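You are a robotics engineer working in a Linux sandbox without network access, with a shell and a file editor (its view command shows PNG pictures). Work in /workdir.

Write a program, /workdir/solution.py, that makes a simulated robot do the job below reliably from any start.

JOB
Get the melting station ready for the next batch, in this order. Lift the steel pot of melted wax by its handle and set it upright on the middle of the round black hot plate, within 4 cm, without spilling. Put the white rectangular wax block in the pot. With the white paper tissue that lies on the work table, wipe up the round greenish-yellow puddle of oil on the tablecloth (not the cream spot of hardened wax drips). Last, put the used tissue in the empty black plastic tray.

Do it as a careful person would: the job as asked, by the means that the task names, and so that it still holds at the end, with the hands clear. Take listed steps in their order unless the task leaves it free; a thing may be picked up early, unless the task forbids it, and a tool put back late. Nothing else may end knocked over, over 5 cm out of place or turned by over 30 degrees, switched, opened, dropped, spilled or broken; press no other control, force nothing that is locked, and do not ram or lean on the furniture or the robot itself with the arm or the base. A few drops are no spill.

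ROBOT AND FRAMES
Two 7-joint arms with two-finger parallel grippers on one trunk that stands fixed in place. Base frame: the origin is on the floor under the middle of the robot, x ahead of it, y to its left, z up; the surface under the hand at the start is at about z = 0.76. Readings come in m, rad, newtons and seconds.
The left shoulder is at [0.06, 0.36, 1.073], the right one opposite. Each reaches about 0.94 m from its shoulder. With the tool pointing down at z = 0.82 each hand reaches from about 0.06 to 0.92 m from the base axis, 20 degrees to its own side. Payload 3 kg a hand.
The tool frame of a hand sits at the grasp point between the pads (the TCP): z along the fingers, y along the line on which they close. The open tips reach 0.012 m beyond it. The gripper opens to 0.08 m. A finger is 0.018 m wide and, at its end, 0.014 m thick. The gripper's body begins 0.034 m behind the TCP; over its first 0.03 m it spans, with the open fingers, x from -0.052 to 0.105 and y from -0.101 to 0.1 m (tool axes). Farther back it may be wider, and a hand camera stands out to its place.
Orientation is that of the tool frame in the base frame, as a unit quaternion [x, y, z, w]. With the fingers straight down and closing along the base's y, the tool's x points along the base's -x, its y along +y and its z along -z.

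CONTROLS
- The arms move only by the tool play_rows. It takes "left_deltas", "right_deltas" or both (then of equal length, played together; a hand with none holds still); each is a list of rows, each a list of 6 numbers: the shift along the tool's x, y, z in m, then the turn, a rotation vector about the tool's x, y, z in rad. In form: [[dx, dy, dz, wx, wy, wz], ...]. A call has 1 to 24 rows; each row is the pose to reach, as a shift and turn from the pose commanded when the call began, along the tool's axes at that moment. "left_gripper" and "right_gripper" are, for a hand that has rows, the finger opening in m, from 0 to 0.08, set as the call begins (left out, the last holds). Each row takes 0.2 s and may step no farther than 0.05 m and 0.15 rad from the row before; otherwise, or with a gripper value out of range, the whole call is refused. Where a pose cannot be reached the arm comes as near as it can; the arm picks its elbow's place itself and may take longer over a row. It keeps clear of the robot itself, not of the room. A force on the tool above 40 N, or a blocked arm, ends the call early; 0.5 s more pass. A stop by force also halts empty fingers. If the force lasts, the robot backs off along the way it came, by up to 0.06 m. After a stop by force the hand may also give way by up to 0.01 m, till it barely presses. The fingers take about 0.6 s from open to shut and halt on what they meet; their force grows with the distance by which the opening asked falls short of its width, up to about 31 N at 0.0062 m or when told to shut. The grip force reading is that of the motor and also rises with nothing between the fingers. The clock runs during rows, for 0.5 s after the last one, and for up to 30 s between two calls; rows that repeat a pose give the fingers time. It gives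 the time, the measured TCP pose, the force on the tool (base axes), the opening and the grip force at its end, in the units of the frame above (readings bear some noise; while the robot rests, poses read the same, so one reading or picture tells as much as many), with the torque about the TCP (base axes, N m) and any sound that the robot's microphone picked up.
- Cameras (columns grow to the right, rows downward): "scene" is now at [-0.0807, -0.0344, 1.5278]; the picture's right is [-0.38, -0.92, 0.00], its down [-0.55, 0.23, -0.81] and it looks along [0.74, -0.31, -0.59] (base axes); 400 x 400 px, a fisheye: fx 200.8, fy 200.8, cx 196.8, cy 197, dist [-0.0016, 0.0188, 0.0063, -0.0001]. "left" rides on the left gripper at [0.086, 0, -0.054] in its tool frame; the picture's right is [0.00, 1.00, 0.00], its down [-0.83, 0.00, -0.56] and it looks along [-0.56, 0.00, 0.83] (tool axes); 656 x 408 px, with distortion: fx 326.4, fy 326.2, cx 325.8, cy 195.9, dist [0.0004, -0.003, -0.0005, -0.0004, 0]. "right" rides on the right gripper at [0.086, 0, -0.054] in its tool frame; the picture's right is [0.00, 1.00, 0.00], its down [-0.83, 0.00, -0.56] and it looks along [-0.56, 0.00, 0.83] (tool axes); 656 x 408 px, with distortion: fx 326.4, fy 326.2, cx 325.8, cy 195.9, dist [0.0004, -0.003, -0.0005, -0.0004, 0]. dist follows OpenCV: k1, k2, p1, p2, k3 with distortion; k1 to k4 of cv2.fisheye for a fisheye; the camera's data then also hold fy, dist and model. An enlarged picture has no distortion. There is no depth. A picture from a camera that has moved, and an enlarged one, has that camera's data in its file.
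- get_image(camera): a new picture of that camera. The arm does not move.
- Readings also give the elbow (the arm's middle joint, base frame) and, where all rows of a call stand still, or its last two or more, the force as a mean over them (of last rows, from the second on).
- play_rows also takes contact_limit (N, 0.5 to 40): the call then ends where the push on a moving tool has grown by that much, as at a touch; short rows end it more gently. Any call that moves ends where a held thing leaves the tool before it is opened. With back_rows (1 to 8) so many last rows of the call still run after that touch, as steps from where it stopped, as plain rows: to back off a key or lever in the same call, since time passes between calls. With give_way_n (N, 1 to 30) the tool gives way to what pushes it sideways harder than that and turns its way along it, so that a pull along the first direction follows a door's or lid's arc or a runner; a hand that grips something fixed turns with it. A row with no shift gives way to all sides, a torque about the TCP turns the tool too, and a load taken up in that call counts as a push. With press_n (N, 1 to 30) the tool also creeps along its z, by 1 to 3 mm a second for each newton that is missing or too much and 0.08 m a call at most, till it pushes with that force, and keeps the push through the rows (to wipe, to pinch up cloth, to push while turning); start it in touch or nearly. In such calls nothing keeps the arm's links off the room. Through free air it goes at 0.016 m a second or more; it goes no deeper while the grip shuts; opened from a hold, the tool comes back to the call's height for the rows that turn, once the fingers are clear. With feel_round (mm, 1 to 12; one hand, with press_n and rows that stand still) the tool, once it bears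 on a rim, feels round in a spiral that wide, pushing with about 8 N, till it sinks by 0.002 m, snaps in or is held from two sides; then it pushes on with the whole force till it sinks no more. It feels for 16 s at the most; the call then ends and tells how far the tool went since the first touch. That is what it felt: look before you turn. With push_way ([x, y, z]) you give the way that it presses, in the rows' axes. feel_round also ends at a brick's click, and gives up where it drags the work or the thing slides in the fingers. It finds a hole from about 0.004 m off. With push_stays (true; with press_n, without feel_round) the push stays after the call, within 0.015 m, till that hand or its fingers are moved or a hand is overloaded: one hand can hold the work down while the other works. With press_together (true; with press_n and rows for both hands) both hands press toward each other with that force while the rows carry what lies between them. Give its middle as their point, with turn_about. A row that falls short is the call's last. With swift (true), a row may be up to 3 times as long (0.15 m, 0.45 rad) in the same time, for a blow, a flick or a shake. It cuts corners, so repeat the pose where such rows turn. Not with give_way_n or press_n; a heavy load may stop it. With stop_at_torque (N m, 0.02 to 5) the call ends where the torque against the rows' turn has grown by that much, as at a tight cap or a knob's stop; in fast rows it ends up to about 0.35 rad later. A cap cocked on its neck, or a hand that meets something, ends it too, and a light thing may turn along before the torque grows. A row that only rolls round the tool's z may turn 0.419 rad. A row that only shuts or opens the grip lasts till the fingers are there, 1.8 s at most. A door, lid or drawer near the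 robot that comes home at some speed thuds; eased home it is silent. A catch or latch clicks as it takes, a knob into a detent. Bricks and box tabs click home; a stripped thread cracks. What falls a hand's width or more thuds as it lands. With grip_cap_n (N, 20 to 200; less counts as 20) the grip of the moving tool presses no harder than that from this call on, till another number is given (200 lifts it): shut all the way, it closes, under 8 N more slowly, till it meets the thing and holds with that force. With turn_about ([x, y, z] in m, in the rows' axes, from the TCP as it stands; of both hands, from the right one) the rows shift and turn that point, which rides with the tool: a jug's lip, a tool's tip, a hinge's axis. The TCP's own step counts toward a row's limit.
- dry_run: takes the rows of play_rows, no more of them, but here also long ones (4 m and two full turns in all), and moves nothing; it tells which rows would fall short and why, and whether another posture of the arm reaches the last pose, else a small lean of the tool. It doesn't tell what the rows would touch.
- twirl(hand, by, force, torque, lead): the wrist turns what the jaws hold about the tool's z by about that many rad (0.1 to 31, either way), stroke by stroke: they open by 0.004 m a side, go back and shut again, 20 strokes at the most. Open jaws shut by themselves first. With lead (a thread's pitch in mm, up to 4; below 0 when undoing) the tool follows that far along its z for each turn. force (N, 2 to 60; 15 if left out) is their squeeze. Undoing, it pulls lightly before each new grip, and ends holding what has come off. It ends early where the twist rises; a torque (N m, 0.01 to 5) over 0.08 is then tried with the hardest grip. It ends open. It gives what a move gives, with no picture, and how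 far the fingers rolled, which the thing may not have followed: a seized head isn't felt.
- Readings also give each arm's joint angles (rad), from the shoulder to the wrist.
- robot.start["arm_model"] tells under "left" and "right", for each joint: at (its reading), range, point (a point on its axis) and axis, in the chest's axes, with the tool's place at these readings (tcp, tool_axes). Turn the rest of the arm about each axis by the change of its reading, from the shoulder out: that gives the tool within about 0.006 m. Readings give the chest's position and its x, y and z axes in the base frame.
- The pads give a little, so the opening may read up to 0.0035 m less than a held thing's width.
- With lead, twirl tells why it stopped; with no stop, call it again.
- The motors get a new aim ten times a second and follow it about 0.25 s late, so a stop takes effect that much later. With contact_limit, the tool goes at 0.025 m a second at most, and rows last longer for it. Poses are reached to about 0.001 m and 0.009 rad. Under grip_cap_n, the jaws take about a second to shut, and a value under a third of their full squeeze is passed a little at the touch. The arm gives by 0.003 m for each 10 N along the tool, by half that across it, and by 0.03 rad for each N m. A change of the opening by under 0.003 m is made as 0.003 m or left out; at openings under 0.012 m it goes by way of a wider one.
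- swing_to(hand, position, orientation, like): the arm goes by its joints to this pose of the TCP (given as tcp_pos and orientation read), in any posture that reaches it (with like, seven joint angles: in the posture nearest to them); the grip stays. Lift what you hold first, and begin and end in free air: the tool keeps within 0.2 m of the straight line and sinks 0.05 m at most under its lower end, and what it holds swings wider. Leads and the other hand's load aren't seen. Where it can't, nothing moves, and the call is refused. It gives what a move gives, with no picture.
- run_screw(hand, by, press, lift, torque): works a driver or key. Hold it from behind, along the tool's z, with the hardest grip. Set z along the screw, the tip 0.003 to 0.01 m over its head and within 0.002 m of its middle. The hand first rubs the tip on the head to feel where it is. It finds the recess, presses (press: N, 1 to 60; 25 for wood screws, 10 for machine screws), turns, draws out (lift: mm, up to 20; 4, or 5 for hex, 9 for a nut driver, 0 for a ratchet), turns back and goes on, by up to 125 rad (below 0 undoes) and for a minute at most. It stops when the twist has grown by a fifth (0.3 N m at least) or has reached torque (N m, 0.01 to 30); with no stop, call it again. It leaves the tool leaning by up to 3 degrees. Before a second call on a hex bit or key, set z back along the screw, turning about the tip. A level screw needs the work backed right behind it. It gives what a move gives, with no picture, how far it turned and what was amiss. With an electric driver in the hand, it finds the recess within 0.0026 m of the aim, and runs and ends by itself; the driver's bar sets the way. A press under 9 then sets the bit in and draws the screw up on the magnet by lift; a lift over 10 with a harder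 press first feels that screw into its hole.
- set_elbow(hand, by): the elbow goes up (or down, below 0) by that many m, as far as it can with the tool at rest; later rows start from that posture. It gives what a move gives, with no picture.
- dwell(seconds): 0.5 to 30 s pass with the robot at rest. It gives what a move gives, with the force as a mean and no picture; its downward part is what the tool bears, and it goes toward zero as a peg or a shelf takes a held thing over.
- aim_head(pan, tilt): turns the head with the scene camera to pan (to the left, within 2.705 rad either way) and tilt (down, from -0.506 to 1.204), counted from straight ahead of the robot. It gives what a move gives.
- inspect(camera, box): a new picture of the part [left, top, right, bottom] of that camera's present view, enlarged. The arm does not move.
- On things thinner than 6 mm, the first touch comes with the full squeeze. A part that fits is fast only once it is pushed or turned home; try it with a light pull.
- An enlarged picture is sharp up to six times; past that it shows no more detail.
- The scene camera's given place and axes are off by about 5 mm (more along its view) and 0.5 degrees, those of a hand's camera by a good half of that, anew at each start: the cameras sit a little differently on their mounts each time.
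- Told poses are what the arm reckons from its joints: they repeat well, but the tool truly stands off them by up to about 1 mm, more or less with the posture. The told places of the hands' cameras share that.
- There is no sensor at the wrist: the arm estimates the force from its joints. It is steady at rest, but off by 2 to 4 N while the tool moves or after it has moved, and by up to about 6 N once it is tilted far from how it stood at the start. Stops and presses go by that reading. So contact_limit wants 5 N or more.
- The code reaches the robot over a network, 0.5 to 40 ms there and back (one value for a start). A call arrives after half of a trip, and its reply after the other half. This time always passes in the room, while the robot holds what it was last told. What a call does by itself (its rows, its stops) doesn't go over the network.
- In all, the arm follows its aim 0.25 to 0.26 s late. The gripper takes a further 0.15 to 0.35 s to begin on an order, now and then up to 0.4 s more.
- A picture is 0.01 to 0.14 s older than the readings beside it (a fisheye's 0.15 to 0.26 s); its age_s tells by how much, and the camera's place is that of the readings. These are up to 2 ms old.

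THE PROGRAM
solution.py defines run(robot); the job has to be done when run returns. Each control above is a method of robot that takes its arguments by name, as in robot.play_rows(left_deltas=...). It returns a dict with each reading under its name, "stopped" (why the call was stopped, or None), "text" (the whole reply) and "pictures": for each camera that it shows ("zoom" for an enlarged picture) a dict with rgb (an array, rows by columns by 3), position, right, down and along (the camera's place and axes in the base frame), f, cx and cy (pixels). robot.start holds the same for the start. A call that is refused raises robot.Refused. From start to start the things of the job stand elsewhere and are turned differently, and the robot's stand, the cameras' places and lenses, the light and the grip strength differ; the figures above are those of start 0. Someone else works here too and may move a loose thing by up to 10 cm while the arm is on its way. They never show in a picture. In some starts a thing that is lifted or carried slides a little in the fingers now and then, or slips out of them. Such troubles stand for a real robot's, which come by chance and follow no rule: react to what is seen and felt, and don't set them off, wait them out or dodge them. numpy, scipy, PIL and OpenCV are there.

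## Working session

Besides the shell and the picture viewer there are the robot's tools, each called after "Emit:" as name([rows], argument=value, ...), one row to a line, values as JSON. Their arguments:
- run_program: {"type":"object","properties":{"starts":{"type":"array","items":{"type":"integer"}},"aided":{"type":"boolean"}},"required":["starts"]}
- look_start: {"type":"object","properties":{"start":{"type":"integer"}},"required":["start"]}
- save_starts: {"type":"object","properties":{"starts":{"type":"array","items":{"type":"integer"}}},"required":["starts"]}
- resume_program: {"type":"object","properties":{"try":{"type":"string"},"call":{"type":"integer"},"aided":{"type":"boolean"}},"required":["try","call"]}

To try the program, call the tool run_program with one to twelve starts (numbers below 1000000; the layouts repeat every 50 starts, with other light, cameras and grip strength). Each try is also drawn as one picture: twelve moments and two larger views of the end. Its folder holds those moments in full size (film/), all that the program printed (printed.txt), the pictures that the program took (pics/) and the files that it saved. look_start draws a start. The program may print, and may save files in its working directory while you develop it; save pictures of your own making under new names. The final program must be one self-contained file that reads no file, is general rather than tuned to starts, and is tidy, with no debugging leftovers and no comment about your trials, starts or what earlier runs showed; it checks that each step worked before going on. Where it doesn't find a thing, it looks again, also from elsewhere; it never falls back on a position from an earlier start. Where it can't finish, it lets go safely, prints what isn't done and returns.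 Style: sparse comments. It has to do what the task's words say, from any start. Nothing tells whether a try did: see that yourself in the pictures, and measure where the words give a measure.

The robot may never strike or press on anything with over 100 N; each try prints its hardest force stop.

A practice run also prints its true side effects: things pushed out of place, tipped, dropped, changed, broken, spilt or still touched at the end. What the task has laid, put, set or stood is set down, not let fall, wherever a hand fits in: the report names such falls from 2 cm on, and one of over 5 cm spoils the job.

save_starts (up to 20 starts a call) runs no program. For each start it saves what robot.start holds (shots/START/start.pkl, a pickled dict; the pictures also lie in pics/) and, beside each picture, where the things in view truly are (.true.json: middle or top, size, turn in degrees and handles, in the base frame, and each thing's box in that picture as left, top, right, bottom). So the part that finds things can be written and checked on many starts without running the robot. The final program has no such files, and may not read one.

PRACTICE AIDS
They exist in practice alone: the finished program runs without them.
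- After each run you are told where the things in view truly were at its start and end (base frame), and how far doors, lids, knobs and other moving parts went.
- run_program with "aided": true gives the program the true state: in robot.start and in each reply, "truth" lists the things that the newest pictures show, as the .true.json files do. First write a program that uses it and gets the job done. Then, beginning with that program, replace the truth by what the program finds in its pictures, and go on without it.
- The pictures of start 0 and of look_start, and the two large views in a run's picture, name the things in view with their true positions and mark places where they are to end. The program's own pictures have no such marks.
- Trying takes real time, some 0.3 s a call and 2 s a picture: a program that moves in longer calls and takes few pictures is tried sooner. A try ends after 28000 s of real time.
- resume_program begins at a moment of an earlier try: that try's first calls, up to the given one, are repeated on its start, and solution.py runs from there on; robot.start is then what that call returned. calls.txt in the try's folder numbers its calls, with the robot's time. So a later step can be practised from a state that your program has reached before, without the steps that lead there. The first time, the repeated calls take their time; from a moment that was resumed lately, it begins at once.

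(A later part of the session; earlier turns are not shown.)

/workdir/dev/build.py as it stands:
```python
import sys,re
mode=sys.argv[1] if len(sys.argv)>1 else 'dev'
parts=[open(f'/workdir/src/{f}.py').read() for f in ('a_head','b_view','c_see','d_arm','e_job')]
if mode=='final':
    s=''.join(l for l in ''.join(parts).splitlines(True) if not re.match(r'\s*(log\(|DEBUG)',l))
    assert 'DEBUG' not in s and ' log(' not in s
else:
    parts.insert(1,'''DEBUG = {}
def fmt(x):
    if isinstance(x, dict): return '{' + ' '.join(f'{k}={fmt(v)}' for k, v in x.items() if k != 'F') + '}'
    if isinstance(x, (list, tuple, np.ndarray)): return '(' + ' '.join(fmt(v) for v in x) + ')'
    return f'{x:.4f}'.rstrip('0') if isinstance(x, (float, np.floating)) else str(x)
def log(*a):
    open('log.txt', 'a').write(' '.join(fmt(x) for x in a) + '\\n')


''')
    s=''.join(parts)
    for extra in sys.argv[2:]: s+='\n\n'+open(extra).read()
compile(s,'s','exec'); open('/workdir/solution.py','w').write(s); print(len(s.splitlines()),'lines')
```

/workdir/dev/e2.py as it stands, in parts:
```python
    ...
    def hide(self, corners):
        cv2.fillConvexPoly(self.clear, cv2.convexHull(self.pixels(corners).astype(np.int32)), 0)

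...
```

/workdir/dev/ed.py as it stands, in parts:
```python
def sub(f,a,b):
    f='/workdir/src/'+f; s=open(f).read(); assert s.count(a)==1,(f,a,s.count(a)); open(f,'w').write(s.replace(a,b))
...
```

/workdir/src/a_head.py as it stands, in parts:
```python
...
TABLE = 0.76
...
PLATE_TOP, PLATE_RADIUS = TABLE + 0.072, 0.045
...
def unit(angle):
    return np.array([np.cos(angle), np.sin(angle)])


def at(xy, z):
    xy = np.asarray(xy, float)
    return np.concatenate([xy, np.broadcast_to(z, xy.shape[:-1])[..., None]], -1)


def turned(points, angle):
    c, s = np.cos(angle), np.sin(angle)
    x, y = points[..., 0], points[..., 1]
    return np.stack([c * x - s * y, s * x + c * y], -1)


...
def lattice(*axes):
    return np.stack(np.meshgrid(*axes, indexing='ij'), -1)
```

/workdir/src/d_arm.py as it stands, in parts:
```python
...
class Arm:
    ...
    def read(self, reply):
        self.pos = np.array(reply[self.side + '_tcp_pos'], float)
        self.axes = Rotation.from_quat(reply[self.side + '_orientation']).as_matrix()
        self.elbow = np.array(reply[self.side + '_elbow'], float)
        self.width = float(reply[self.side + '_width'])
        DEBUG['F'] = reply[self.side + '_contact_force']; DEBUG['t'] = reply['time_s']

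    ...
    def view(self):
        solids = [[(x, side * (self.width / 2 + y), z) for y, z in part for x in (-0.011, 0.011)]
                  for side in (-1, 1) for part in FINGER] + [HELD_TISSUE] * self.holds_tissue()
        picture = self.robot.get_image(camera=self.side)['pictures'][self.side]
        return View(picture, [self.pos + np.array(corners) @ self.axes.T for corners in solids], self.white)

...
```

View /workdir/dev/t.png

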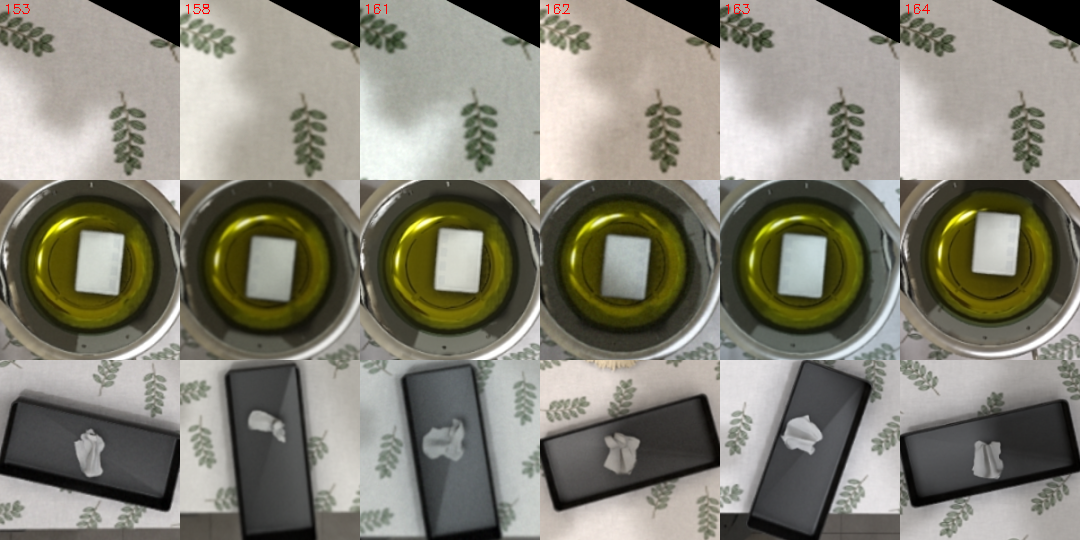

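```bash
cd /workdir; cut -c1-190 runs/029_start153/log.txt | sed -n 1,40p; grep -h "SETBACK\|ended" runs/029_*/log.txt | cut -c1-220; grep -h "tray way" runs/029_*/log.txt
```

```text
wide left hot plate ((0.7815 0.257) 0. 1.2617) {t=10. disc=1.2617}
close left hot plate ((0.78 0.258) 0. 1.3337) {disc=1.3337}
wide left pot ((0.5298 0.1416) 0.0153 1.0828) {t=13.1 wax=0.5911 disc=1.6181 second=0.3319}
close left pot ((0.5272 0.138) -0.005 1.9222) {wax=0.8359 disc=2.5515 second=0.5286}
pot lean 0.62
  elbow left (0.015 0.274 1.385)
hover pot ((0.5265 0.1392) -0.0012 2.2315) {wax=0.8362 disc=1.4899 second=0.554}
watch ((0.7725 0.2505) 0. 0.8729)
in hand 0.0698 (0.1041 -0.0013) {wax=0.7203 disc=1.0852}
take pot 0.0324 29.6
in hand 0.0324 (0.1043 -0.0011) {wax=0.7162 disc=1.0086}
stayed 0.9449
  elbow left (0.2271 0.45 1.339)
close left pot on the hot plate ((0.7833 0.2545) 0. 2.3928) {wax=0.8307 disc=2.3928}
wide left wax block None {t=53.4 w0.036=0.323 w0.018=0.539}
wide left wax block ((0.3078 -0.1092) 1.5873 1.2193) {t=57.9 w0.036=1.2193}
close left wax block ((0.3078 -0.1101) 1.5798 1.7045) {w0.036=1.7045}
hover wax block ((0.3098 -0.1101) 1.5708 1.4737) {w0.036=1.4737}
take wax block 0. 71.
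SETBACK the fingers missed the wax block
close left pot on the hot plate ((0.7834 0.2541) 0. 2.3864) {wax=0.8337 disc=2.3864}
block in pot False {wax=0.8337 disc=2.3864 pale=0}
  elbow left (-0.0589 0.2422 1.3529)
close left wax block ((0.3998 -0.1442) 1.5708 1.4522) {w0.036=1.4522}
  elbow left (0.201 0.278 1.356)
close left wax block ((0.3998 -0.1442) 1.5708 1.704) {w0.036=1.704}
hover wax block ((0.4013 -0.1436) 1.5405 1.4483) {w0.036=1.4483}
take wax block 0.0351 97.8
lay (0.7834 0.2541 0.866) -3.2416 0.
hover pot on the hot plate ((0.7863 0.2598) 0. 1.9367) {wax=0.8142 disc=1.9367}
laid (0.7839 0.2543 0.8668) 0.0355 (0.9 -0.7 -0.1)
close left pot on the hot plate ((0.7822 0.2593) 0. 1.7955) {wax=0.6414 disc=1.7955}
block in pot True {wax=0.6414 disc=1.7955 pale=1754}
wide right oil puddle ((0.4496 -0.0526) 0. 1.8638) {t=116.4 p=((20.58 2.329 1.8638 -0.2653 0.4704))}
close right oil puddle ((0.4508 -0.0536) 0. 1.9374) {p=((20.5 2.2688 1.9374 -0.2958 0.567))}
oil 2251 ((2251 0.4508 -0.0534 0.1069 0.0537)) 0
wide right tray None {t=121.3 w0.085=0.5819}
wide right tray ((0.3727 -0.3224) 1.3495 1.6567) {t=124. w0.085=1.6567}
close right tray ((0.3758 -0.3218) 1.3435 1.7155) {w0.085=1.7155}
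wide right tissue ((0.6313 -0.0664) 1.097 1.612) {t=128.8 w0.043=1.612}
SETBACK the fingers missed the wax block
  ended right 140. (0.6318 -0.0679 0.7745) (0.6305 -0.0678 0.768) stopped in row 9 (right hand): the force on the tool changed by as much as was asked; the commanded pose now lies on the row's lin ()
  ended right 112.8 (0.6301 -0.1673 0.7751) (0.6286 -0.1674 0.768) stopped in row 9 (right hand): the force on the tool changed by as much as was asked; the commanded pose now lies on the row's lin ()
  ended right 113.7 (0.6312 -0.0618 0.7746) (0.631 -0.0619 0.768) stopped in row 9 (right hand): the force on the tool changed by as much as was asked; the commanded pose now lies on the row's lin ()
  ended right 108.7 (0.6315 -0.163 0.7739) (0.6311 -0.1631 0.768) stopped in row 9 (right hand): the force on the tool changed by as much as was asked; the commanded pose now lies on the row's lin ()
  ended right 110.5 (0.6842 -0.1158 0.7744) (0.6833 -0.116 0.768) stopped in row 9 (right hand): the force on the tool changed by as much as was asked; the commanded pose now lies on the row's lin ()
  ended right 132.1 (0.6832 -0.1164 0.7744) (0.6826 -0.1165 0.768) stopped in row 9 (right hand): the force on the tool changed by as much as was asked; the commanded pose now lies on the row's lin ()
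tray way (-0.0107 0.0025) 2.9143 0.
tray way (0.0187 0.0131) 1.6806 0.
tray way (-0.0017 0.0109) 1.7303 0.
tray way (-0.0106 -0.003) 3.4139 0.
tray way (0.0036 0.0104) 1.2337 0.
tray way (-0.0108 -0.0023) 3.3536 0.
```

```bash
cd /workdir; python dev/build.py final; awk 'length>120{print FILENAME": "FNR": "length": "$0}' solution.py; python -m pyflakes solution.py 2>&1 | head; python - <<'E'
import ast,re
s=open('/workdir/solution.py').read()
t=ast.parse(s)
names=set()
for n in ast.walk(t):
    if isinstance(n,(ast.FunctionDef,ast.ClassDef)): names.add(n.name)
    elif isinstance(n,ast.Name) and isinstance(n.ctx,ast.Store): names.add(n.id)
    elif isinstance(n,ast.Attribute) and isinstance(n.ctx,ast.Store): names.add(n.attr)
    elif isinstance(n,ast.alias): names.add(n.asname or n.name)
for k in sorted(names):
    if len(re.findall(r'\b'+re.escape(k)+r'\b',s))<2: print('once',k)
for f in ast.walk(t):
    if isinstance(f,ast.FunctionDef):
        st={n.id for n in ast.walk(f) if isinstance(n,ast.Name) and isinstance(n.ctx,ast.Store)}
        ld={n.id for n in ast.walk(f) if isinstance(n,ast.Name) and isinstance(n.ctx,ast.Load)}
        args={a.arg for a in f.args.args}
        if st-ld-{'_'}: print(f.name,'unused',st-ld)
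        if args-ld-{'self'}: print(f.name,'unused arg',args-ld)
E
grep -n "#" solution.py | cut -c1-170
```

```text
945 lines
solution.py: 95: 125:         outline = box.xy + turned(lattice([-1, 1], [-1, 1]).reshape(4, 2) * (np.array(box.size[:2]) / 2 + margin), box.angle)
solution.py: 309: 121:     angle, z = np.moveaxis(lattice(toward + np.linspace(-1.2, 1.2, 90), np.linspace(TABLE, PLATE_TOP - 0.02, 40)), -1, 0)
python3.13: No module named pyflakes
once run
see_block unused arg {'z'}
see_tissue unused arg {'z'}
see_tray unused arg {'z'}
rim unused arg {'angles'}
21:# The hand, in its tool frame.
29:# The things: length, width and height; the pot's heights count from its foot.
36:# Held at this distance from its middle and with this lean, the pot stays level: the handle's end bears on the hand.
39:Spot = namedtuple('Spot', 'xy angle score size', defaults=[0.0, 1.0, None])  # a score of 1 or more is sure
131:        self.green = green - (red + blue) / 2 - 0.25 * self.warm  # shadows leave this unchanged
290:        each = edges.reshape(-1, 2, 4) @ [0.5, 0.5, -0.25, -0.25]  # a wire's two edges, and none beside it
437:        self.outward = -np.pi if side == 'left' else np.pi  # the turn that puts the camera on the far side
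639:        if thing is self.used_tissue:  # too faint for the wide views
697:        # The held pot will hide the hot plate from the left hand, so the right hand watches it from the side.
708:        ahead, low = unit(POT_HEADING), set_z + 0.012 + 0.15 * (POT_LEAN - arm.lean)  # with less lean the pot sags
733:            if np.linalg.norm(to_plate) < 0.4:  # keep the camera away from the tall things around the plate
759:            low = at(bowl.xy, PLATE_TOP + 0.034)  # any lower, and the hand meets the rim
805:            if outside.max() < 0.05:  # the fingers close along the tray's wall, clear of it
828:        z = self.touch + max(0.0015 - 0.0005 * self.wipes, -0.001)  # lightly at first, more firmly in later rounds
870:            if self.wipes == 1:  # a film hardly shows on the cloth's print, so all of the place is wiped twice
892:                xy = tray.xy + along * unit(tray.angle) + 0.011 * unit(turn)  # the tissue trails behind the fingers
```

```bash
cd /workdir/dev; cat ed.py; cat > e9.py <<'E'
from ed import *
sub('b_view', """        outline = box.xy + turned(lattice([-1, 1], [-1, 1]).reshape(4, 2) * (np.array(box.size[:2]) / 2 + margin), box.angle)
        view.hide(np.concatenate([at(outline, TABLE), at(outline, TABLE + box.size[2])]))
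""", """        half = np.array(box.size[:2]) / 2 + margin
        corners = box.xy + turned(lattice([-1, 1], [-1, 1]).reshape(4, 2) * half, box.angle)
        view.hide(np.concatenate([at(corners, TABLE), at(corners, TABLE + box.size[2])]))
""")
sub('c_see', """    angle, z = np.moveaxis(lattice(toward + np.linspace(-1.2, 1.2, 90), np.linspace(TABLE, PLATE_TOP - 0.02, 40)), -1, 0)
    wall = at(plate + 0.07 * np.stack([np.cos(angle), np.sin(angle)], -1), z)
""", """    arc = plate + 0.07 * unit(toward + np.linspace(-1.2, 1.2, 90)).T
    wall = np.stack([at(arc, z) for z in np.linspace(TABLE, PLATE_TOP - 0.02, 40)], 1)
""")
E
sed -n 1,20p ed.py >/dev/null; grep -n "sub(" e8.py | head -2
```

```text
def sub(f,a,b):
    f='/workdir/src/'+f; s=open(f).read(); assert s.count(a)==1,(f,a,s.count(a)); open(f,'w').write(s.replace(a,b))
def swap(f,start,end,new):
    f='/workdir/src/'+f; s=open(f).read(); a=s.index(start); b=s.index(end,a+1) if end else len(s); open(f,'w').write(s[:a]+new+s[b:])
2:sub('d_arm.py','''class Unfinished(''','''class Bump(Setback):
7:sub('d_arm.py','0.22 < span','0.235 < span')
```

```bash
cd /workdir/dev; sed -i "s/sub('b_view'/sub('b_view.py'/; s/sub('c_see'/sub('c_see.py'/" e9.py; python e9.py; cd ..; python dev/build.py dev; python - <<'E'
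import sys; sys.path.insert(0,'/workdir')
from solution import *
plate=np.array([0.8,0.2]); toward=0.7
angle, z = np.moveaxis(lattice(toward + np.linspace(-1.2, 1.2, 90), np.linspace(TABLE, PLATE_TOP - 0.02, 40)), -1, 0)
wall = at(plate + 0.07 * np.stack([np.cos(angle), np.sin(angle)], -1), z)
arc = plate + 0.07 * unit(toward + np.linspace(-1.2, 1.2, 90)).T
wall2 = np.stack([at(arc, z) for z in np.linspace(TABLE, PLATE_TOP - 0.02, 40)], 1)
print(wall.shape, wall2.shape, abs(wall-wall2).max())
E
```

```text
991 lines
(90, 40, 3) (90, 40, 3) 0.0
```

Emit:
run_program(starts=[165,166,167,168,169,170,171,172,173,174,175,176])

```text
start 165: the program ran to its end; ended at 308 s after 173 calls; force stops 0; side effects: none; picture: runs/030_start165/film.png
truly, at the start (base frame, m): melting pot middle [0.58, 0.14, 0.792], turned -90.0 degrees; hot plate top [0.88, 0.26, 0.832], turned -90.0 degrees; wax block middle [0.451, -0.026, 0.769], turned -20.0 degrees; paper tissue middle [0.731, -0.064, 0.767], its own corners [[0.735, -0.014, 0.766], [0.731, -0.014, 0.766], [0.731, -0.014, 0.767], [0.735, -0.015, 0.767]], 29% lying open; black plastic tray middle [0.608, -0.277, 0.772], turned -107.0 degrees; fringed coaster middle [0.768, -0.284, 0.762], turned -90.0 degrees; wicked tealight tin middle [0.817, -0.131, 0.77], turned 4.0 degrees; power strip switch middle [0.669, 0.412, 0.79], turned to 12.0 degrees (shut -12.0, open 12.0); hot plate cord middle [0.688, 0.357, 0.749]; wicked tealight tin middle [0.848, -0.093, 0.771], turned -157.0 degrees; wicked tealight tin middle [0.856, -0.131, 0.77], turned 17.0 degrees; hot plate plug middle [0.75, 0.413, 0.79], turned -90.0 degrees; wicked tealight tin middle [0.825, -0.018, 0.77], turned 126.0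 degrees; power strip middle [0.713, 0.413, 0.774], turned -90.0 degrees; wicked tealight tin middle [0.844, -0.053, 0.77], turned -57.0 degrees; plastic beaker middle [0.818, 0.095, 0.816], turned -132.0 degrees
truly, at the end (base frame, m): melting pot middle [0.835, 0.253, 0.864], turned -80.0 degrees; hot plate top [0.88, 0.26, 0.832], turned -90.0 degrees; wax block middle [0.874, 0.262, 0.845], turned 175.0 degrees; paper tissue middle [0.612, -0.269, 0.767], its own corners [[0.652, -0.254, 0.764], [0.607, -0.259, 0.764], [0.594, -0.255, 0.764], [0.612, -0.241, 0.764]], 15% lying open; black plastic tray middle [0.608, -0.277, 0.772], turned -107.0 degrees; power strip switch middle [0.669, 0.412, 0.79], turned to 12.0 degrees (shut -12.0, open 12.0); power strip middle [0.713, 0.413, 0.774], turned -90.0 degrees; hot plate cord middle [0.688, 0.357, 0.749]; hot plate plug middle [0.75, 0.413, 0.79], turned -90.0 degrees; empty tealight tin middle [0.825, 0.456, 0.868], turned -93.0 degrees; empty tealight tin middle [0.813, 0.452, 0.847], turned -74.0 degrees; empty tealight tin middle [0.803, 0.472, 0.84], turned -91.0 degrees; empty tealight tin middle [0.8, 0.496, 0.855], turned -90.0 degrees; empty tealight tin middle [0.799, 0.528, 0.87], turned -107.0 degrees; empty tealight tin middle [0.851, 0.445, 0.872], turned -80.0 degrees
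truly, parts that move: power strip switch turns from -12 (shut) to 12 (open) degrees: 12 at the start, 12 to 12 on the way, 12 at the end; heat dial turns from 0 (shut) to 180 (open) degrees: 0 at the start, 0 to 0 on the way, 0 at the end

start 166: the program ran to its end; ended at 210 s after 124 calls; force stops 0; side effects: none; picture: runs/030_start166/film.png
truly, at the start (base frame, m): melting pot middle [0.53, 0.09, 0.792], turned -90.0 degrees; hot plate top [0.83, 0.21, 0.832], turned -90.0 degrees; wax block middle [0.34, -0.172, 0.769], turned -90.0 degrees; paper tissue middle [0.681, -0.114, 0.767], its own corners [[0.685, -0.064, 0.766], [0.681, -0.064, 0.766], [0.681, -0.064, 0.767], [0.685, -0.065, 0.767]], 29% lying open; black plastic tray middle [0.574, -0.484, 0.772], turned -149.0 degrees; plastic beaker middle [0.768, 0.045, 0.816], turned -132.0 degrees; fringed coaster middle [0.718, -0.334, 0.762], turned -90.0 degrees; heat dial middle [0.786, 0.149, 0.782], turned to 0.0 degrees (shut 0.0, open 180.0); hot plate middle [0.83, 0.21, 0.796], turned -90.0 degrees; wood slice coaster middle [0.764, 0.049, 0.765], turned -50.0 degrees; glass votive candle middle [0.824, -0.435, 0.786], turned -56.0 degrees; glass votive candle middle [0.831, -0.382, 0.786], turned -48.0 degrees; empty tealight tin middle [0.801, 0.395, 0.872], turned -80.0 degrees; glass votive candle middle [0.816, -0.487, 0.786], turned -82.0 degrees; empty tealight tin middle [0.775, 0.406, 0.868], turned -93.0 degrees; hot plate plug middle [0.7, 0.363, 0.79], turned -90.0 degrees
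truly, at the end (base frame, m): melting pot middle [0.784, 0.201, 0.864], turned -79.0 degrees; hot plate top [0.83, 0.21, 0.832], turned -90.0 degrees; wax block middle [0.833, 0.206, 0.845], turned 175.0 degrees; paper tissue middle [0.58, -0.48, 0.767], its own corners [[0.593, -0.486, 0.764], [0.593, -0.487, 0.765], [0.576, -0.463, 0.764], [0.592, -0.452, 0.764]], 11% lying open; black plastic tray middle [0.574, -0.484, 0.772], turned -149.0 degrees; power strip switch middle [0.619, 0.362, 0.79], turned to 12.0 degrees (shut -12.0, open 12.0); hot plate plug middle [0.7, 0.363, 0.79], turned -90.0 degrees; empty tealight tin middle [0.775, 0.406, 0.868], turned -93.0 degrees; empty tealight tin middle [0.749, 0.478, 0.87], turned -107.0 degrees; power strip middle [0.663, 0.363, 0.774], turned -90.0 degrees; empty tealight tin middle [0.763, 0.402, 0.847], turned -74.0 degrees; empty tealight tin middle [0.75, 0.446, 0.855], turned -90.0 degrees; empty tealight tin middle [0.753, 0.422, 0.84], turned -91.0 degrees; empty tealight tin middle [0.801, 0.395, 0.872], turned -80.0 degrees; hot plate cord middle [0.638, 0.307, 0.749]; empty tealight tin middle [0.755, 0.468, 0.84], turned -80.0 degrees
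truly, parts that move: heat dial turns from 0 (shut) to 180 (open) degrees: 0 at the start, 0 to 0 on the way, 0 at the end; power strip switch turns from -12 (shut) to 12 (open) degrees: 12 at the start, 12 to 12 on the way, 12 at the end

start 167: the program ran to its end; ended at 231 s after 131 calls; force stops 1, the hardest at 40 N; side effects: none; picture: runs/030_start167/film.png
truly, at the start (base frame, m): melting pot middle [0.58, 0.09, 0.792], turned -90.0 degrees; hot plate top [0.88, 0.21, 0.832], turned -90.0 degrees; wax block middle [0.442, -0.148, 0.769], turned 92.0 degrees; paper tissue middle [0.731, -0.114, 0.767], its own corners [[0.735, -0.064, 0.766], [0.731, -0.064, 0.766], [0.731, -0.064, 0.767], [0.735, -0.065, 0.767]], 29% lying open; black plastic tray middle [0.601, -0.373, 0.772], turned 105.0 degrees; power strip switch middle [0.669, 0.362, 0.79], turned to 12.0 degrees (shut -12.0, open 12.0); hot plate plug middle [0.75, 0.363, 0.79], turned -90.0 degrees; heat dial middle [0.836, 0.149, 0.782], turned to 0.0 degrees (shut 0.0, open 180.0); hot plate cord middle [0.688, 0.307, 0.749]; plastic beaker middle [0.818, 0.045, 0.816], turned -132.0 degrees; empty tealight tin middle [0.825, 0.406, 0.868], turned -93.0 degrees; empty tealight tin middle [0.813, 0.402, 0.847], turned -74.0 degrees; empty tealight tin middle [0.851, 0.395, 0.872], turned -80.0 degrees; power strip middle [0.713, 0.363, 0.774], turned -90.0 degrees; hot plate middle [0.88, 0.21, 0.796], turned -90.0 degrees; empty tealight tin middle [0.803, 0.422, 0.84], turned -91.0 degrees
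truly, at the end (base frame, m): melting pot middle [0.833, 0.197, 0.864], turned -78.0 degrees; hot plate top [0.88, 0.21, 0.832], turned -90.0 degrees; wax block middle [0.873, 0.202, 0.845], turned -5.0 degrees; paper tissue middle [0.599, -0.372, 0.767], its own corners [[0.626, -0.365, 0.764], [0.6, -0.367, 0.764], [0.584, -0.369, 0.764], [0.596, -0.354, 0.764]], 13% lying open; black plastic tray middle [0.601, -0.373, 0.772], turned 105.0 degrees; power strip middle [0.713, 0.363, 0.774], turned -90.0 degrees; hot plate plug middle [0.75, 0.363, 0.79], turned -90.0 degrees; hot plate cord middle [0.688, 0.307, 0.749]; empty tealight tin middle [0.799, 0.478, 0.87], turned -107.0 degrees; empty tealight tin middle [0.825, 0.406, 0.868], turned -93.0 degrees; empty tealight tin middle [0.8, 0.446, 0.855], turned -90.0 degrees; empty tealight tin middle [0.813, 0.402, 0.847], turned -74.0 degrees; empty tealight tin middle [0.803, 0.422, 0.84], turned -91.0 degrees; empty tealight tin middle [0.851, 0.395, 0.872], turned -80.0 degrees; empty tealight tin middle [0.805, 0.468, 0.84], turned -80.0 degrees; empty tealight tin middle [0.818, 0.483, 0.857], turned -103.0 degrees
truly, parts that move: power strip switch turns from -12 (shut) to 12 (open) degrees: 12 at the start, 12 to 12 on the way, 12 at the end; heat dial turns from 0 (shut) to 180 (open) degrees: 0 at the start, 0 to 0 on the way, 0 at the end

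start 168: the program ran to its end; ended at 205 s after 118 calls; force stops 0; side effects: none; picture: runs/030_start168/film.png
truly, at the start (base frame, m): melting pot middle [0.53, 0.09, 0.792], turned -90.0 degrees; hot plate top [0.83, 0.21, 0.832], turned -90.0 degrees; wax block middle [0.365, -0.131, 0.769], turned 140.0 degrees; paper tissue middle [0.681, -0.113, 0.767], its own corners [[0.685, -0.064, 0.766], [0.681, -0.064, 0.766], [0.681, -0.064, 0.767], [0.685, -0.064, 0.767]], 29% lying open; black plastic tray middle [0.451, -0.407, 0.772], turned 166.0 degrees; fringed coaster middle [0.718, -0.334, 0.762], turned -90.0 degrees; power strip switch middle [0.619, 0.363, 0.79], turned to 12.0 degrees (shut -12.0, open 12.0); wicked tealight tin middle [0.767, -0.181, 0.77], turned 4.0 degrees; glass votive candle middle [0.839, -0.33, 0.786], turned -84.0 degrees; glass votive candle middle [0.831, -0.382, 0.786], turned -48.0 degrees; hot plate cord middle [0.638, 0.307, 0.749]; wicked tealight tin middle [0.806, -0.181, 0.77], turned 17.0 degrees; hot plate plug middle [0.7, 0.363, 0.79], turned -90.0 degrees; power strip middle [0.663, 0.363, 0.774], turned -90.0 degrees; glass votive candle middle [0.824, -0.434, 0.786], turned -56.0 degrees; wicked tealight tin middle [0.798, -0.143, 0.771], turned -157.0 degrees
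truly, at the end (base frame, m): melting pot middle [0.785, 0.203, 0.864], turned -80.0 degrees; hot plate top [0.83, 0.21, 0.832], turned -90.0 degrees; wax block middle [0.836, 0.209, 0.845], turned -5.0 degrees; paper tissue middle [0.459, -0.396, 0.766], its own corners [[0.459, -0.412, 0.764], [0.469, -0.386, 0.764], [0.474, -0.382, 0.764], [0.488, -0.401, 0.764]], 12% lying open; black plastic tray middle [0.451, -0.407, 0.772], turned 166.0 degrees; power strip switch middle [0.619, 0.363, 0.79], turned to 12.0 degrees (shut -12.0, open 12.0); hot plate plug middle [0.7, 0.363, 0.79], turned -90.0 degrees; empty tealight tin middle [0.775, 0.406, 0.868], turned -93.0 degrees; empty tealight tin middle [0.749, 0.478, 0.87], turned -107.0 degrees; power strip middle [0.663, 0.363, 0.774], turned -90.0 degrees; empty tealight tin middle [0.763, 0.402, 0.847], turned -74.0 degrees; empty tealight tin middle [0.75, 0.446, 0.855], turned -90.0 degrees; empty tealight tin middle [0.753, 0.422, 0.84], turned -91.0 degrees; empty tealight tin middle [0.801, 0.395, 0.872], turned -80.0 degrees; hot plate cord middle [0.638, 0.307, 0.749]; empty tealight tin middle [0.755, 0.468, 0.84], turned -80.0 degrees
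truly, parts that move: power strip switch turns from -12 (shut) to 12 (open) degrees: 12 at the start, 12 to 12 on the way, 12 at the end; heat dial turns from 0 (shut) to 180 (open) degrees: 0 at the start, 0 to 0 on the way, 0 at the end

start 169: the program ran to its end; ended at 222 s after 127 calls; force stops 0; side effects: none; picture: runs/030_start169/film.png
truly, at the start (base frame, m): melting pot middle [0.53, 0.14, 0.792], turned -90.0 degrees; hot plate top [0.83, 0.26, 0.832], turned -90.0 degrees; wax block middle [0.458, 0.04, 0.769], turned -178.0 degrees; paper tissue middle [0.681, -0.064, 0.767], its own corners [[0.685, -0.014, 0.766], [0.681, -0.014, 0.766], [0.681, -0.014, 0.767], [0.685, -0.015, 0.767]], 29% lying open; black plastic tray middle [0.48, -0.396, 0.772], turned 16.0 degrees; power strip switch middle [0.619, 0.412, 0.79], turned to 12.0 degrees (shut -12.0, open 12.0); fringed coaster middle [0.718, -0.284, 0.762], turned -90.0 degrees; hot plate cord middle [0.638, 0.357, 0.749]; hot plate plug middle [0.7, 0.413, 0.79], turned -90.0 degrees; power strip middle [0.663, 0.413, 0.774], turned -90.0 degrees; wicked tealight tin middle [0.767, -0.131, 0.77], turned 4.0 degrees; empty tealight tin middle [0.763, 0.452, 0.847], turned -74.0 degrees; plastic beaker middle [0.768, 0.095, 0.816], turned -132.0 degrees; heat dial middle [0.786, 0.199, 0.782], turned to 0.0 degrees (shut 0.0, open 180.0); empty tealight tin middle [0.75, 0.496, 0.855], turned -90.0 degrees; wicked tealight tin middle [0.806, -0.131, 0.77], turned 17.0 degrees
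truly, at the end (base frame, m): melting pot middle [0.784, 0.253, 0.864], turned -80.0 degrees; hot plate top [0.83, 0.26, 0.832], turned -90.0 degrees; wax block middle [0.833, 0.259, 0.845], turned 175.0 degrees; paper tissue middle [0.488, -0.393, 0.766], its own corners [[0.491, -0.399, 0.767], [0.488, -0.395, 0.764], [0.48, -0.397, 0.765], [0.505, -0.387, 0.764]], 7% lying open; black plastic tray middle [0.48, -0.396, 0.772], turned 16.0 degrees; power strip switch middle [0.619, 0.412, 0.79], turned to 12.0 degrees (shut -12.0, open 12.0); hot plate plug middle [0.7, 0.413, 0.79], turned -90.0 degrees; power strip middle [0.663, 0.413, 0.774], turned -90.0 degrees; hot plate cord middle [0.638, 0.357, 0.749]; empty tealight tin middle [0.775, 0.456, 0.868], turned -93.0 degrees; empty tealight tin middle [0.763, 0.452, 0.847], turned -74.0 degrees; empty tealight tin middle [0.753, 0.472, 0.84], turned -91.0 degrees; empty tealight tin middle [0.75, 0.496, 0.855], turned -90.0 degrees; empty tealight tin middle [0.749, 0.528, 0.87], turned -107.0 degrees; empty tealight tin middle [0.801, 0.445, 0.872], turned -80.0 degrees; empty tealight tin middle [0.786, 0.502, 0.86], turned 172.0 degrees
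truly, parts that move: power strip switch turns from -12 (shut) to 12 (open) degrees: 12 at the start, 12 to 12 on the way, 12 at the end; heat dial turns from 0 (shut) to 180 (open) degrees: 0 at the start, 0 to 0 on the way, 0 at the end

start 170: the program ran to its end; ended at 194 s after 107 calls; force stops 0; side effects: none; picture: runs/030_start170/film.png
truly, at the start (base frame, m): melting pot middle [0.58, 0.14, 0.792], turned -90.0 degrees; hot plate top [0.88, 0.26, 0.832], turned -90.0 degrees; wax block middle [0.397, -0.16, 0.769], turned -47.0 degrees; paper tissue middle [0.731, -0.064, 0.767], its own corners [[0.735, -0.014, 0.766], [0.731, -0.014, 0.766], [0.731, -0.014, 0.767], [0.735, -0.015, 0.767]], 29% lying open; black plastic tray middle [0.574, -0.384, 0.772], turned 71.0 degrees; fringed coaster middle [0.768, -0.284, 0.762], turned -90.0 degrees; wicked tealight tin middle [0.817, -0.131, 0.77], turned 4.0 degrees; power strip switch middle [0.669, 0.412, 0.79], turned to 12.0 degrees (shut -12.0, open 12.0); glass votive candle middle [0.881, -0.332, 0.786], turned -48.0 degrees; glass votive candle middle [0.889, -0.28, 0.786], turned -84.0 degrees; hot plate cord middle [0.688, 0.357, 0.749]; plastic beaker middle [0.818, 0.095, 0.816], turned -132.0 degrees; glass votive candle middle [0.874, -0.385, 0.786], turned -56.0 degrees; wicked tealight tin middle [0.856, -0.131, 0.77], turned 17.0 degrees; power strip middle [0.713, 0.413, 0.774], turned -90.0 degrees; hot plate plug middle [0.75, 0.413, 0.79], turned -90.0 degrees
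truly, at the end (base frame, m): melting pot middle [0.839, 0.248, 0.864], turned -79.0 degrees; hot plate top [0.88, 0.26, 0.832], turned -90.0 degrees; wax block middle [0.877, 0.255, 0.845], turned 175.0 degrees; paper tissue middle [0.573, -0.382, 0.767], its own corners [[0.599, -0.387, 0.764], [0.574, -0.382, 0.764], [0.571, -0.375, 0.765], [0.572, -0.376, 0.764]], 10% lying open; black plastic tray middle [0.574, -0.384, 0.772], turned 71.0 degrees; power strip switch middle [0.669, 0.412, 0.79], turned to 12.0 degrees (shut -12.0, open 12.0); power strip middle [0.713, 0.413, 0.774], turned -90.0 degrees; hot plate cord middle [0.688, 0.357, 0.749]; hot plate plug middle [0.75, 0.413, 0.79], turned -90.0 degrees; empty tealight tin middle [0.825, 0.456, 0.868], turned -93.0 degrees; empty tealight tin middle [0.813, 0.452, 0.847], turned -74.0 degrees; empty tealight tin middle [0.803, 0.472, 0.84], turned -91.0 degrees; empty tealight tin middle [0.8, 0.496, 0.855], turned -90.0 degrees; empty tealight tin middle [0.799, 0.528, 0.87], turned -107.0 degrees; empty tealight tin middle [0.851, 0.445, 0.872], turned -80.0 degrees
truly, parts that move: power strip switch turns from -12 (shut) to 12 (open) degrees: 12 at the start, 12 to 12 on the way, 12 at the end; heat dial turns from 0 (shut) to 180 (open) degrees: 0 at the start, 0 to 0 on the way, 0 at the end

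start 171: the program ran to its end; ended at 51 s after 32 calls; force stops 0; side effects: none; picture: runs/030_start171/film.png
truly, at the start (base frame, m): melting pot middle [0.58, 0.04, 0.792], turned -90.0 degrees; hot plate top [0.88, 0.16, 0.832], turned -90.0 degrees; wax block middle [0.423, -0.072, 0.769], turned -136.0 degrees; paper tissue middle [0.731, -0.163, 0.767], its own corners [[0.735, -0.114, 0.766], [0.731, -0.114, 0.766], [0.731, -0.114, 0.767], [0.735, -0.114, 0.767]], 29% lying open; black plastic tray middle [0.452, -0.446, 0.772], turned -132.0 degrees; power strip switch middle [0.669, 0.313, 0.79], turned to 12.0 degrees (shut -12.0, open 12.0); hot plate cord middle [0.688, 0.257, 0.749]; hot plate plug middle [0.75, 0.313, 0.79], turned -90.0 degrees; power strip middle [0.713, 0.313, 0.774], turned -90.0 degrees; plastic beaker middle [0.818, -0.005, 0.816], turned -132.0 degrees; empty tealight tin middle [0.825, 0.356, 0.868], turned -93.0 degrees; empty tealight tin middle [0.813, 0.352, 0.847], turned -74.0 degrees; heat dial middle [0.836, 0.1, 0.782], turned to 0.0 degrees (shut 0.0, open 180.0); empty tealight tin middle [0.851, 0.345, 0.872], turned -80.0 degrees; empty tealight tin middle [0.8, 0.396, 0.855], turned -90.0 degrees; hot plate middle [0.88, 0.16, 0.796], turned -90.0 degrees
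truly, at the end (base frame, m): melting pot middle [0.58, 0.04, 0.792], turned -90.0 degrees; hot plate top [0.88, 0.16, 0.832], turned -90.0 degrees; wax block middle [0.423, -0.072, 0.769], turned -136.0 degrees; paper tissue middle [0.731, -0.163, 0.767], its own corners [[0.735, -0.114, 0.766], [0.731, -0.114, 0.766], [0.731, -0.114, 0.767], [0.735, -0.114, 0.767]], 29% lying open; black plastic tray middle [0.452, -0.446, 0.772], turned -132.0 degrees; power strip switch middle [0.669, 0.313, 0.79], turned to 12.0 degrees (shut -12.0, open 12.0); empty tealight tin middle [0.799, 0.428, 0.87], turned -107.0 degrees; power strip middle [0.713, 0.313, 0.774], turned -90.0 degrees; hot plate plug middle [0.75, 0.313, 0.79], turned -90.0 degrees; empty tealight tin middle [0.8, 0.396, 0.855], turned -90.0 degrees; empty tealight tin middle [0.825, 0.356, 0.868], turned -93.0 degrees; empty tealight tin middle [0.803, 0.372, 0.84], turned -91.0 degrees; empty tealight tin middle [0.813, 0.352, 0.847], turned -74.0 degrees; hot plate cord middle [0.688, 0.257, 0.749]; empty tealight tin middle [0.805, 0.418, 0.84], turned -80.0 degrees; empty tealight tin middle [0.818, 0.433, 0.857], turned -103.0 degrees
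truly, parts that move: power strip switch turns from -12 (shut) to 12 (open) degrees: 12 at the start, 12 to 12 on the way, 12 at the end; heat dial turns from 0 (shut) to 180 (open) degrees: 0 at the start, 0 to 0 on the way, 0 at the end
Stopped: the hot plate was not found. Not done: setting the pot on the hot plate, putting the wax block in the pot, wiping up the oil, putting the tissue in the tray.

start 172: the program ran to its end; ended at 223 s after 131 calls; force stops 0; side effects: none; picture: runs/030_start172/film.png
truly, at the start (base frame, m): melting pot middle [0.53, 0.09, 0.792], turned -90.0 degrees; hot plate top [0.83, 0.21, 0.832], turned -90.0 degrees; wax block middle [0.431, -0.194, 0.769], turned -13.0 degrees; paper tissue middle [0.681, -0.114, 0.767], its own corners [[0.685, -0.064, 0.766], [0.681, -0.064, 0.766], [0.681, -0.064, 0.767], [0.685, -0.065, 0.767]], 29% lying open; black plastic tray middle [0.485, -0.473, 0.772], turned -30.0 degrees; plastic beaker middle [0.768, 0.045, 0.816], turned -132.0 degrees; heat dial middle [0.786, 0.149, 0.782], turned to 0.0 degrees (shut 0.0, open 180.0); wood slice coaster middle [0.764, 0.049, 0.765], turned -50.0 degrees; power strip switch middle [0.619, 0.362, 0.79], turned to 12.0 degrees (shut -12.0, open 12.0); hot plate cord middle [0.638, 0.307, 0.749]; hot plate middle [0.83, 0.21, 0.796], turned -90.0 degrees; fringed coaster middle [0.718, -0.334, 0.762], turned -90.0 degrees; hot plate plug middle [0.7, 0.363, 0.79], turned -90.0 degrees; power strip middle [0.663, 0.363, 0.774], turned -90.0 degrees; empty tealight tin middle [0.763, 0.402, 0.847], turned -74.0 degrees; empty tealight tin middle [0.775, 0.406, 0.868], turned -93.0 degrees
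truly, at the end (base frame, m): melting pot middle [0.784, 0.204, 0.864], turned -80.0 degrees; hot plate top [0.83, 0.21, 0.832], turned -90.0 degrees; wax block middle [0.835, 0.209, 0.845], turned -6.0 degrees; paper tissue middle [0.489, -0.472, 0.768], its own corners [[0.496, -0.487, 0.767], [0.49, -0.49, 0.767], [0.51, -0.46, 0.764], [0.514, -0.463, 0.765]], 9% lying open; black plastic tray middle [0.485, -0.473, 0.772], turned -30.0 degrees; power strip switch middle [0.619, 0.362, 0.79], turned to 12.0 degrees (shut -12.0, open 12.0); hot plate plug middle [0.7, 0.363, 0.79], turned -90.0 degrees; empty tealight tin middle [0.775, 0.406, 0.868], turned -93.0 degrees; power strip middle [0.663, 0.363, 0.774], turned -90.0 degrees; empty tealight tin middle [0.749, 0.478, 0.87], turned -107.0 degrees; empty tealight tin middle [0.763, 0.402, 0.847], turned -74.0 degrees; empty tealight tin middle [0.75, 0.446, 0.855], turned -90.0 degrees; empty tealight tin middle [0.753, 0.422, 0.84], turned -91.0 degrees; hot plate cord middle [0.638, 0.307, 0.749]; empty tealight tin middle [0.801, 0.395, 0.872], turned -80.0 degrees; empty tealight tin middle [0.755, 0.468, 0.84], turned -80.0 degrees
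truly, parts that move: heat dial turns from 0 (shut) to 180 (open) degrees: 0 at the start, 0 to 0 on the way, 0 at the end; power strip switch turns from -12 (shut) to 12 (open) degrees: 12 at the start, 12 to 12 on the way, 12 at the end

start 173: the program ran to its end; ended at 186 s after 109 calls; force stops 0; side effects: none; picture: runs/030_start173/film.png
truly, at the start (base frame, m): melting pot middle [0.495, 0.129, 0.792], turned -88.0 degrees; hot plate top [0.83, 0.21, 0.832], turned -90.0 degrees; wax block middle [0.398, -0.153, 0.769], turned 49.0 degrees; paper tissue middle [0.681, -0.114, 0.767], its own corners [[0.685, -0.064, 0.766], [0.681, -0.064, 0.766], [0.681, -0.064, 0.767], [0.685, -0.065, 0.767]], 29% lying open; black plastic tray middle [0.464, -0.429, 0.772], turned 104.0 degrees; power strip switch middle [0.619, 0.362, 0.79], turned to 12.0 degrees (shut -12.0, open 12.0); empty tealight tin middle [0.775, 0.406, 0.868], turned -93.0 degrees; empty tealight tin middle [0.801, 0.395, 0.872], turned -80.0 degrees; hot plate plug middle [0.7, 0.363, 0.79], turned -90.0 degrees; empty tealight tin middle [0.763, 0.402, 0.847], turned -74.0 degrees; power strip middle [0.663, 0.363, 0.774], turned -90.0 degrees; empty tealight tin middle [0.753, 0.422, 0.84], turned -91.0 degrees; hot plate cord middle [0.638, 0.307, 0.749]; heat dial middle [0.786, 0.149, 0.782], turned to 0.0 degrees (shut 0.0, open 180.0); plastic beaker middle [0.768, 0.045, 0.816], turned -132.0 degrees; empty tealight tin middle [0.75, 0.446, 0.855], turned -90.0 degrees
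truly, at the end (base frame, m): melting pot middle [0.785, 0.201, 0.864], turned -79.0 degrees; hot plate top [0.83, 0.21, 0.832], turned -90.0 degrees; wax block middle [0.834, 0.208, 0.845], turned -5.0 degrees; paper tissue middle [0.459, -0.428, 0.767], its own corners [[0.477, -0.414, 0.764], [0.462, -0.422, 0.764], [0.445, -0.424, 0.764], [0.451, -0.401, 0.764]], 13% lying open; black plastic tray middle [0.464, -0.429, 0.772], turned 104.0 degrees; power strip switch middle [0.619, 0.362, 0.79], turned to 12.0 degrees (shut -12.0, open 12.0); hot plate plug middle [0.7, 0.363, 0.79], turned -90.0 degrees; empty tealight tin middle [0.775, 0.406, 0.868], turned -93.0 degrees; empty tealight tin middle [0.749, 0.478, 0.87], turned -107.0 degrees; power strip middle [0.663, 0.363, 0.774], turned -90.0 degrees; empty tealight tin middle [0.763, 0.402, 0.847], turned -74.0 degrees; empty tealight tin middle [0.75, 0.446, 0.855], turned -90.0 degrees; empty tealight tin middle [0.753, 0.422, 0.84], turned -91.0 degrees; empty tealight tin middle [0.801, 0.395, 0.872], turned -80.0 degrees; hot plate cord middle [0.638, 0.307, 0.749]; empty tealight tin middle [0.755, 0.468, 0.84], turned -80.0 degrees
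truly, parts that move: power strip switch turns from -12 (shut) to 12 (open) degrees: 12 at the start, 12 to 12 on the way, 12 at the end; heat dial turns from 0 (shut) to 180 (open) degrees: 0 at the start, 0 to 0 on the way, 0 at the end

start 174: the program ran to its end; ended at 178 s after 103 calls; force stops 0; side effects: none; picture: runs/030_start174/film.png
truly, at the start (base frame, m): melting pot middle [0.579, 0.15, 0.792], turned -91.0 degrees; hot plate top [0.88, 0.26, 0.832], turned -90.0 degrees; wax block middle [0.654, 0.028, 0.769], turned 83.0 degrees; paper tissue middle [0.731, -0.064, 0.767], its own corners [[0.735, -0.014, 0.766], [0.731, -0.014, 0.766], [0.731, -0.014, 0.767], [0.735, -0.015, 0.767]], 29% lying open; black plastic tray middle [0.564, -0.306, 0.772], turned 34.0 degrees; fringed coaster middle [0.768, -0.284, 0.762], turned -90.0 degrees; wicked tealight tin middle [0.817, -0.131, 0.77], turned 4.0 degrees; power strip switch middle [0.669, 0.412, 0.79], turned to 12.0 degrees (shut -12.0, open 12.0); wicked tealight tin middle [0.856, -0.131, 0.77], turned 17.0 degrees; wicked tealight tin middle [0.848, -0.093, 0.771], turned -157.0 degrees; wicked tealight tin middle [0.844, -0.053, 0.77], turned -57.0 degrees; hot plate cord middle [0.688, 0.357, 0.749]; wicked tealight tin middle [0.825, -0.018, 0.77], turned 126.0 degrees; glass votive candle middle [0.889, -0.28, 0.786], turned -84.0 degrees; power strip middle [0.713, 0.413, 0.774], turned -90.0 degrees; wick holder stick middle [0.897, -0.156, 0.773], turned -164.0 degrees
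truly, at the end (base frame, m): melting pot middle [0.834, 0.252, 0.864], turned -79.0 degrees; hot plate top [0.88, 0.26, 0.832], turned -90.0 degrees; wax block middle [0.872, 0.259, 0.845], turned -7.0 degrees; paper tissue middle [0.564, -0.304, 0.767], its own corners [[0.577, -0.315, 0.764], [0.567, -0.309, 0.764], [0.569, -0.294, 0.764], [0.575, -0.296, 0.764]], 10% lying open; black plastic tray middle [0.564, -0.306, 0.772], turned 34.0 degrees; power strip switch middle [0.669, 0.412, 0.79], turned to 12.0 degrees (shut -12.0, open 12.0); power strip middle [0.713, 0.413, 0.774], turned -90.0 degrees; hot plate cord middle [0.688, 0.357, 0.749]; hot plate plug middle [0.75, 0.413, 0.79], turned -90.0 degrees; empty tealight tin middle [0.825, 0.456, 0.868], turned -93.0 degrees; empty tealight tin middle [0.813, 0.452, 0.847], turned -74.0 degrees; empty tealight tin middle [0.803, 0.472, 0.84], turned -91.0 degrees; empty tealight tin middle [0.8, 0.496, 0.855], turned -90.0 degrees; empty tealight tin middle [0.799, 0.528, 0.87], turned -107.0 degrees; empty tealight tin middle [0.851, 0.445, 0.872], turned -80.0 degrees
truly, parts that move: power strip switch turns from -12 (shut) to 12 (open) degrees: 12 at the start, 12 to 12 on the way, 12 at the end; heat dial turns from 0 (shut) to 180 (open) degrees: 0 at the start, 0 to 0 on the way, 0 at the end

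start 175: the program ran to its end; ended at 198 s after 114 calls; force stops 0; side effects: none; picture: runs/030_start175/film.png
truly, at the start (base frame, m): melting pot middle [0.532, 0.186, 0.792], turned -84.0 degrees; hot plate top [0.88, 0.26, 0.832], turned -90.0 degrees; wax block middle [0.417, -0.128, 0.769], turned -177.0 degrees; paper tissue middle [0.731, -0.064, 0.767], its own corners [[0.735, -0.014, 0.766], [0.731, -0.014, 0.766], [0.731, -0.014, 0.767], [0.735, -0.015, 0.767]], 29% lying open; black plastic tray middle [0.526, -0.381, 0.772], turned -85.0 degrees; fringed coaster middle [0.768, -0.284, 0.762], turned -90.0 degrees; power strip switch middle [0.669, 0.412, 0.79], turned to 12.0 degrees (shut -12.0, open 12.0); wicked tealight tin middle [0.817, -0.131, 0.77], turned 4.0 degrees; hot plate cord middle [0.688, 0.357, 0.749]
truly, at the end (base frame, m): melting pot middle [0.833, 0.253, 0.864], turned -79.0 degrees; hot plate top [0.88, 0.26, 0.832], turned -90.0 degrees; wax block middle [0.872, 0.26, 0.845], turned 174.0 degrees; paper tissue middle [0.519, -0.377, 0.767], its own corners [[0.523, -0.374, 0.764], [0.511, -0.37, 0.764], [0.504, -0.367, 0.764], [0.515, -0.344, 0.764]], 12% lying open; black plastic tray middle [0.526, -0.381, 0.772], turned -85.0 degrees; power strip switch middle [0.669, 0.412, 0.79], turned to 12.0 degrees (shut -12.0, open 12.0); power strip middle [0.713, 0.413, 0.774], turned -90.0 degrees; hot plate cord middle [0.688, 0.357, 0.749]; hot plate plug middle [0.75, 0.413, 0.79], turned -90.0 degrees; empty tealight tin middle [0.825, 0.456, 0.868], turned -93.0 degrees; empty tealight tin middle [0.813, 0.452, 0.847], turned -74.0 degrees; empty tealight tin middle [0.803, 0.472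, 0.84], turned -91.0 degrees; empty tealight tin middle [0.8, 0.496, 0.855], turned -90.0 degrees; empty tealight tin middle [0.799, 0.528, 0.87], turned -107.0 degrees; empty tealight tin middle [0.851, 0.445, 0.872], turned -80.0 degrees
truly, parts that move: power strip switch turns from -12 (shut) to 12 (open) degrees: 12 at the start, 12 to 12 on the way, 12 at the end; heat dial turns from 0 (shut) to 180 (open) degrees: 0 at the start, 0 to 0 on the way, 0 at the end

start 176: the program ran to its end; ended at 181 s after 106 calls; force stops 0; side effects: none; picture: runs/030_start176/film.png
truly, at the start (base frame, m): melting pot middle [0.553, 0.142, 0.792], turned -92.0 degrees; hot plate top [0.88, 0.21, 0.832], turned -90.0 degrees; wax block middle [0.459, -0.077, 0.769], turned 23.0 degrees; paper tissue middle [0.731, -0.114, 0.767], its own corners [[0.735, -0.064, 0.766], [0.731, -0.064, 0.766], [0.731, -0.064, 0.767], [0.735, -0.065, 0.767]], 29% lying open; black plastic tray middle [0.566, -0.24, 0.772], turned 11.0 degrees; power strip switch middle [0.669, 0.362, 0.79], turned to 12.0 degrees (shut -12.0, open 12.0); hot plate cord middle [0.688, 0.307, 0.749]; power strip middle [0.713, 0.363, 0.774], turned -90.0 degrees; hot plate plug middle [0.75, 0.363, 0.79], turned -90.0 degrees
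truly, at the end (base frame, m): melting pot middle [0.834, 0.201, 0.864], turned -79.0 degrees; hot plate top [0.88, 0.21, 0.832], turned -90.0 degrees; wax block middle [0.871, 0.209, 0.845], turned -7.0 degrees; paper tissue middle [0.568, -0.234, 0.767], its own corners [[0.577, -0.258, 0.764], [0.578, -0.236, 0.764], [0.568, -0.228, 0.764], [0.597, -0.228, 0.764]], 12% lying open; black plastic tray middle [0.566, -0.24, 0.772], turned 11.0 degrees; power strip switch middle [0.669, 0.362, 0.79], turned to 12.0 degrees (shut -12.0, open 12.0); power strip middle [0.713, 0.363, 0.774], turned -90.0 degrees; hot plate plug middle [0.75, 0.363, 0.79], turned -90.0 degrees; hot plate cord middle [0.688, 0.307, 0.749]; empty tealight tin middle [0.799, 0.478, 0.87], turned -107.0 degrees; empty tealight tin middle [0.825, 0.406, 0.868], turned -93.0 degrees; empty tealight tin middle [0.8, 0.446, 0.855], turned -90.0 degrees; empty tealight tin middle [0.813, 0.402, 0.847], turned -74.0 degrees; empty tealight tin middle [0.803, 0.422, 0.84], turned -91.0 degrees; empty tealight tin middle [0.851, 0.395, 0.872], turned -80.0 degrees; empty tealight tin middle [0.805, 0.468, 0.84], turned -80.0 degrees
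truly, parts that move: power strip switch turns from -12 (shut) to 12 (open) degrees: 12 at the start, 12 to 12 on the way, 12 at the end; heat dial turns from 0 (shut) to 180 (open) degrees: 0 at the start, 0 to 0 on the way, 0 at the end
```

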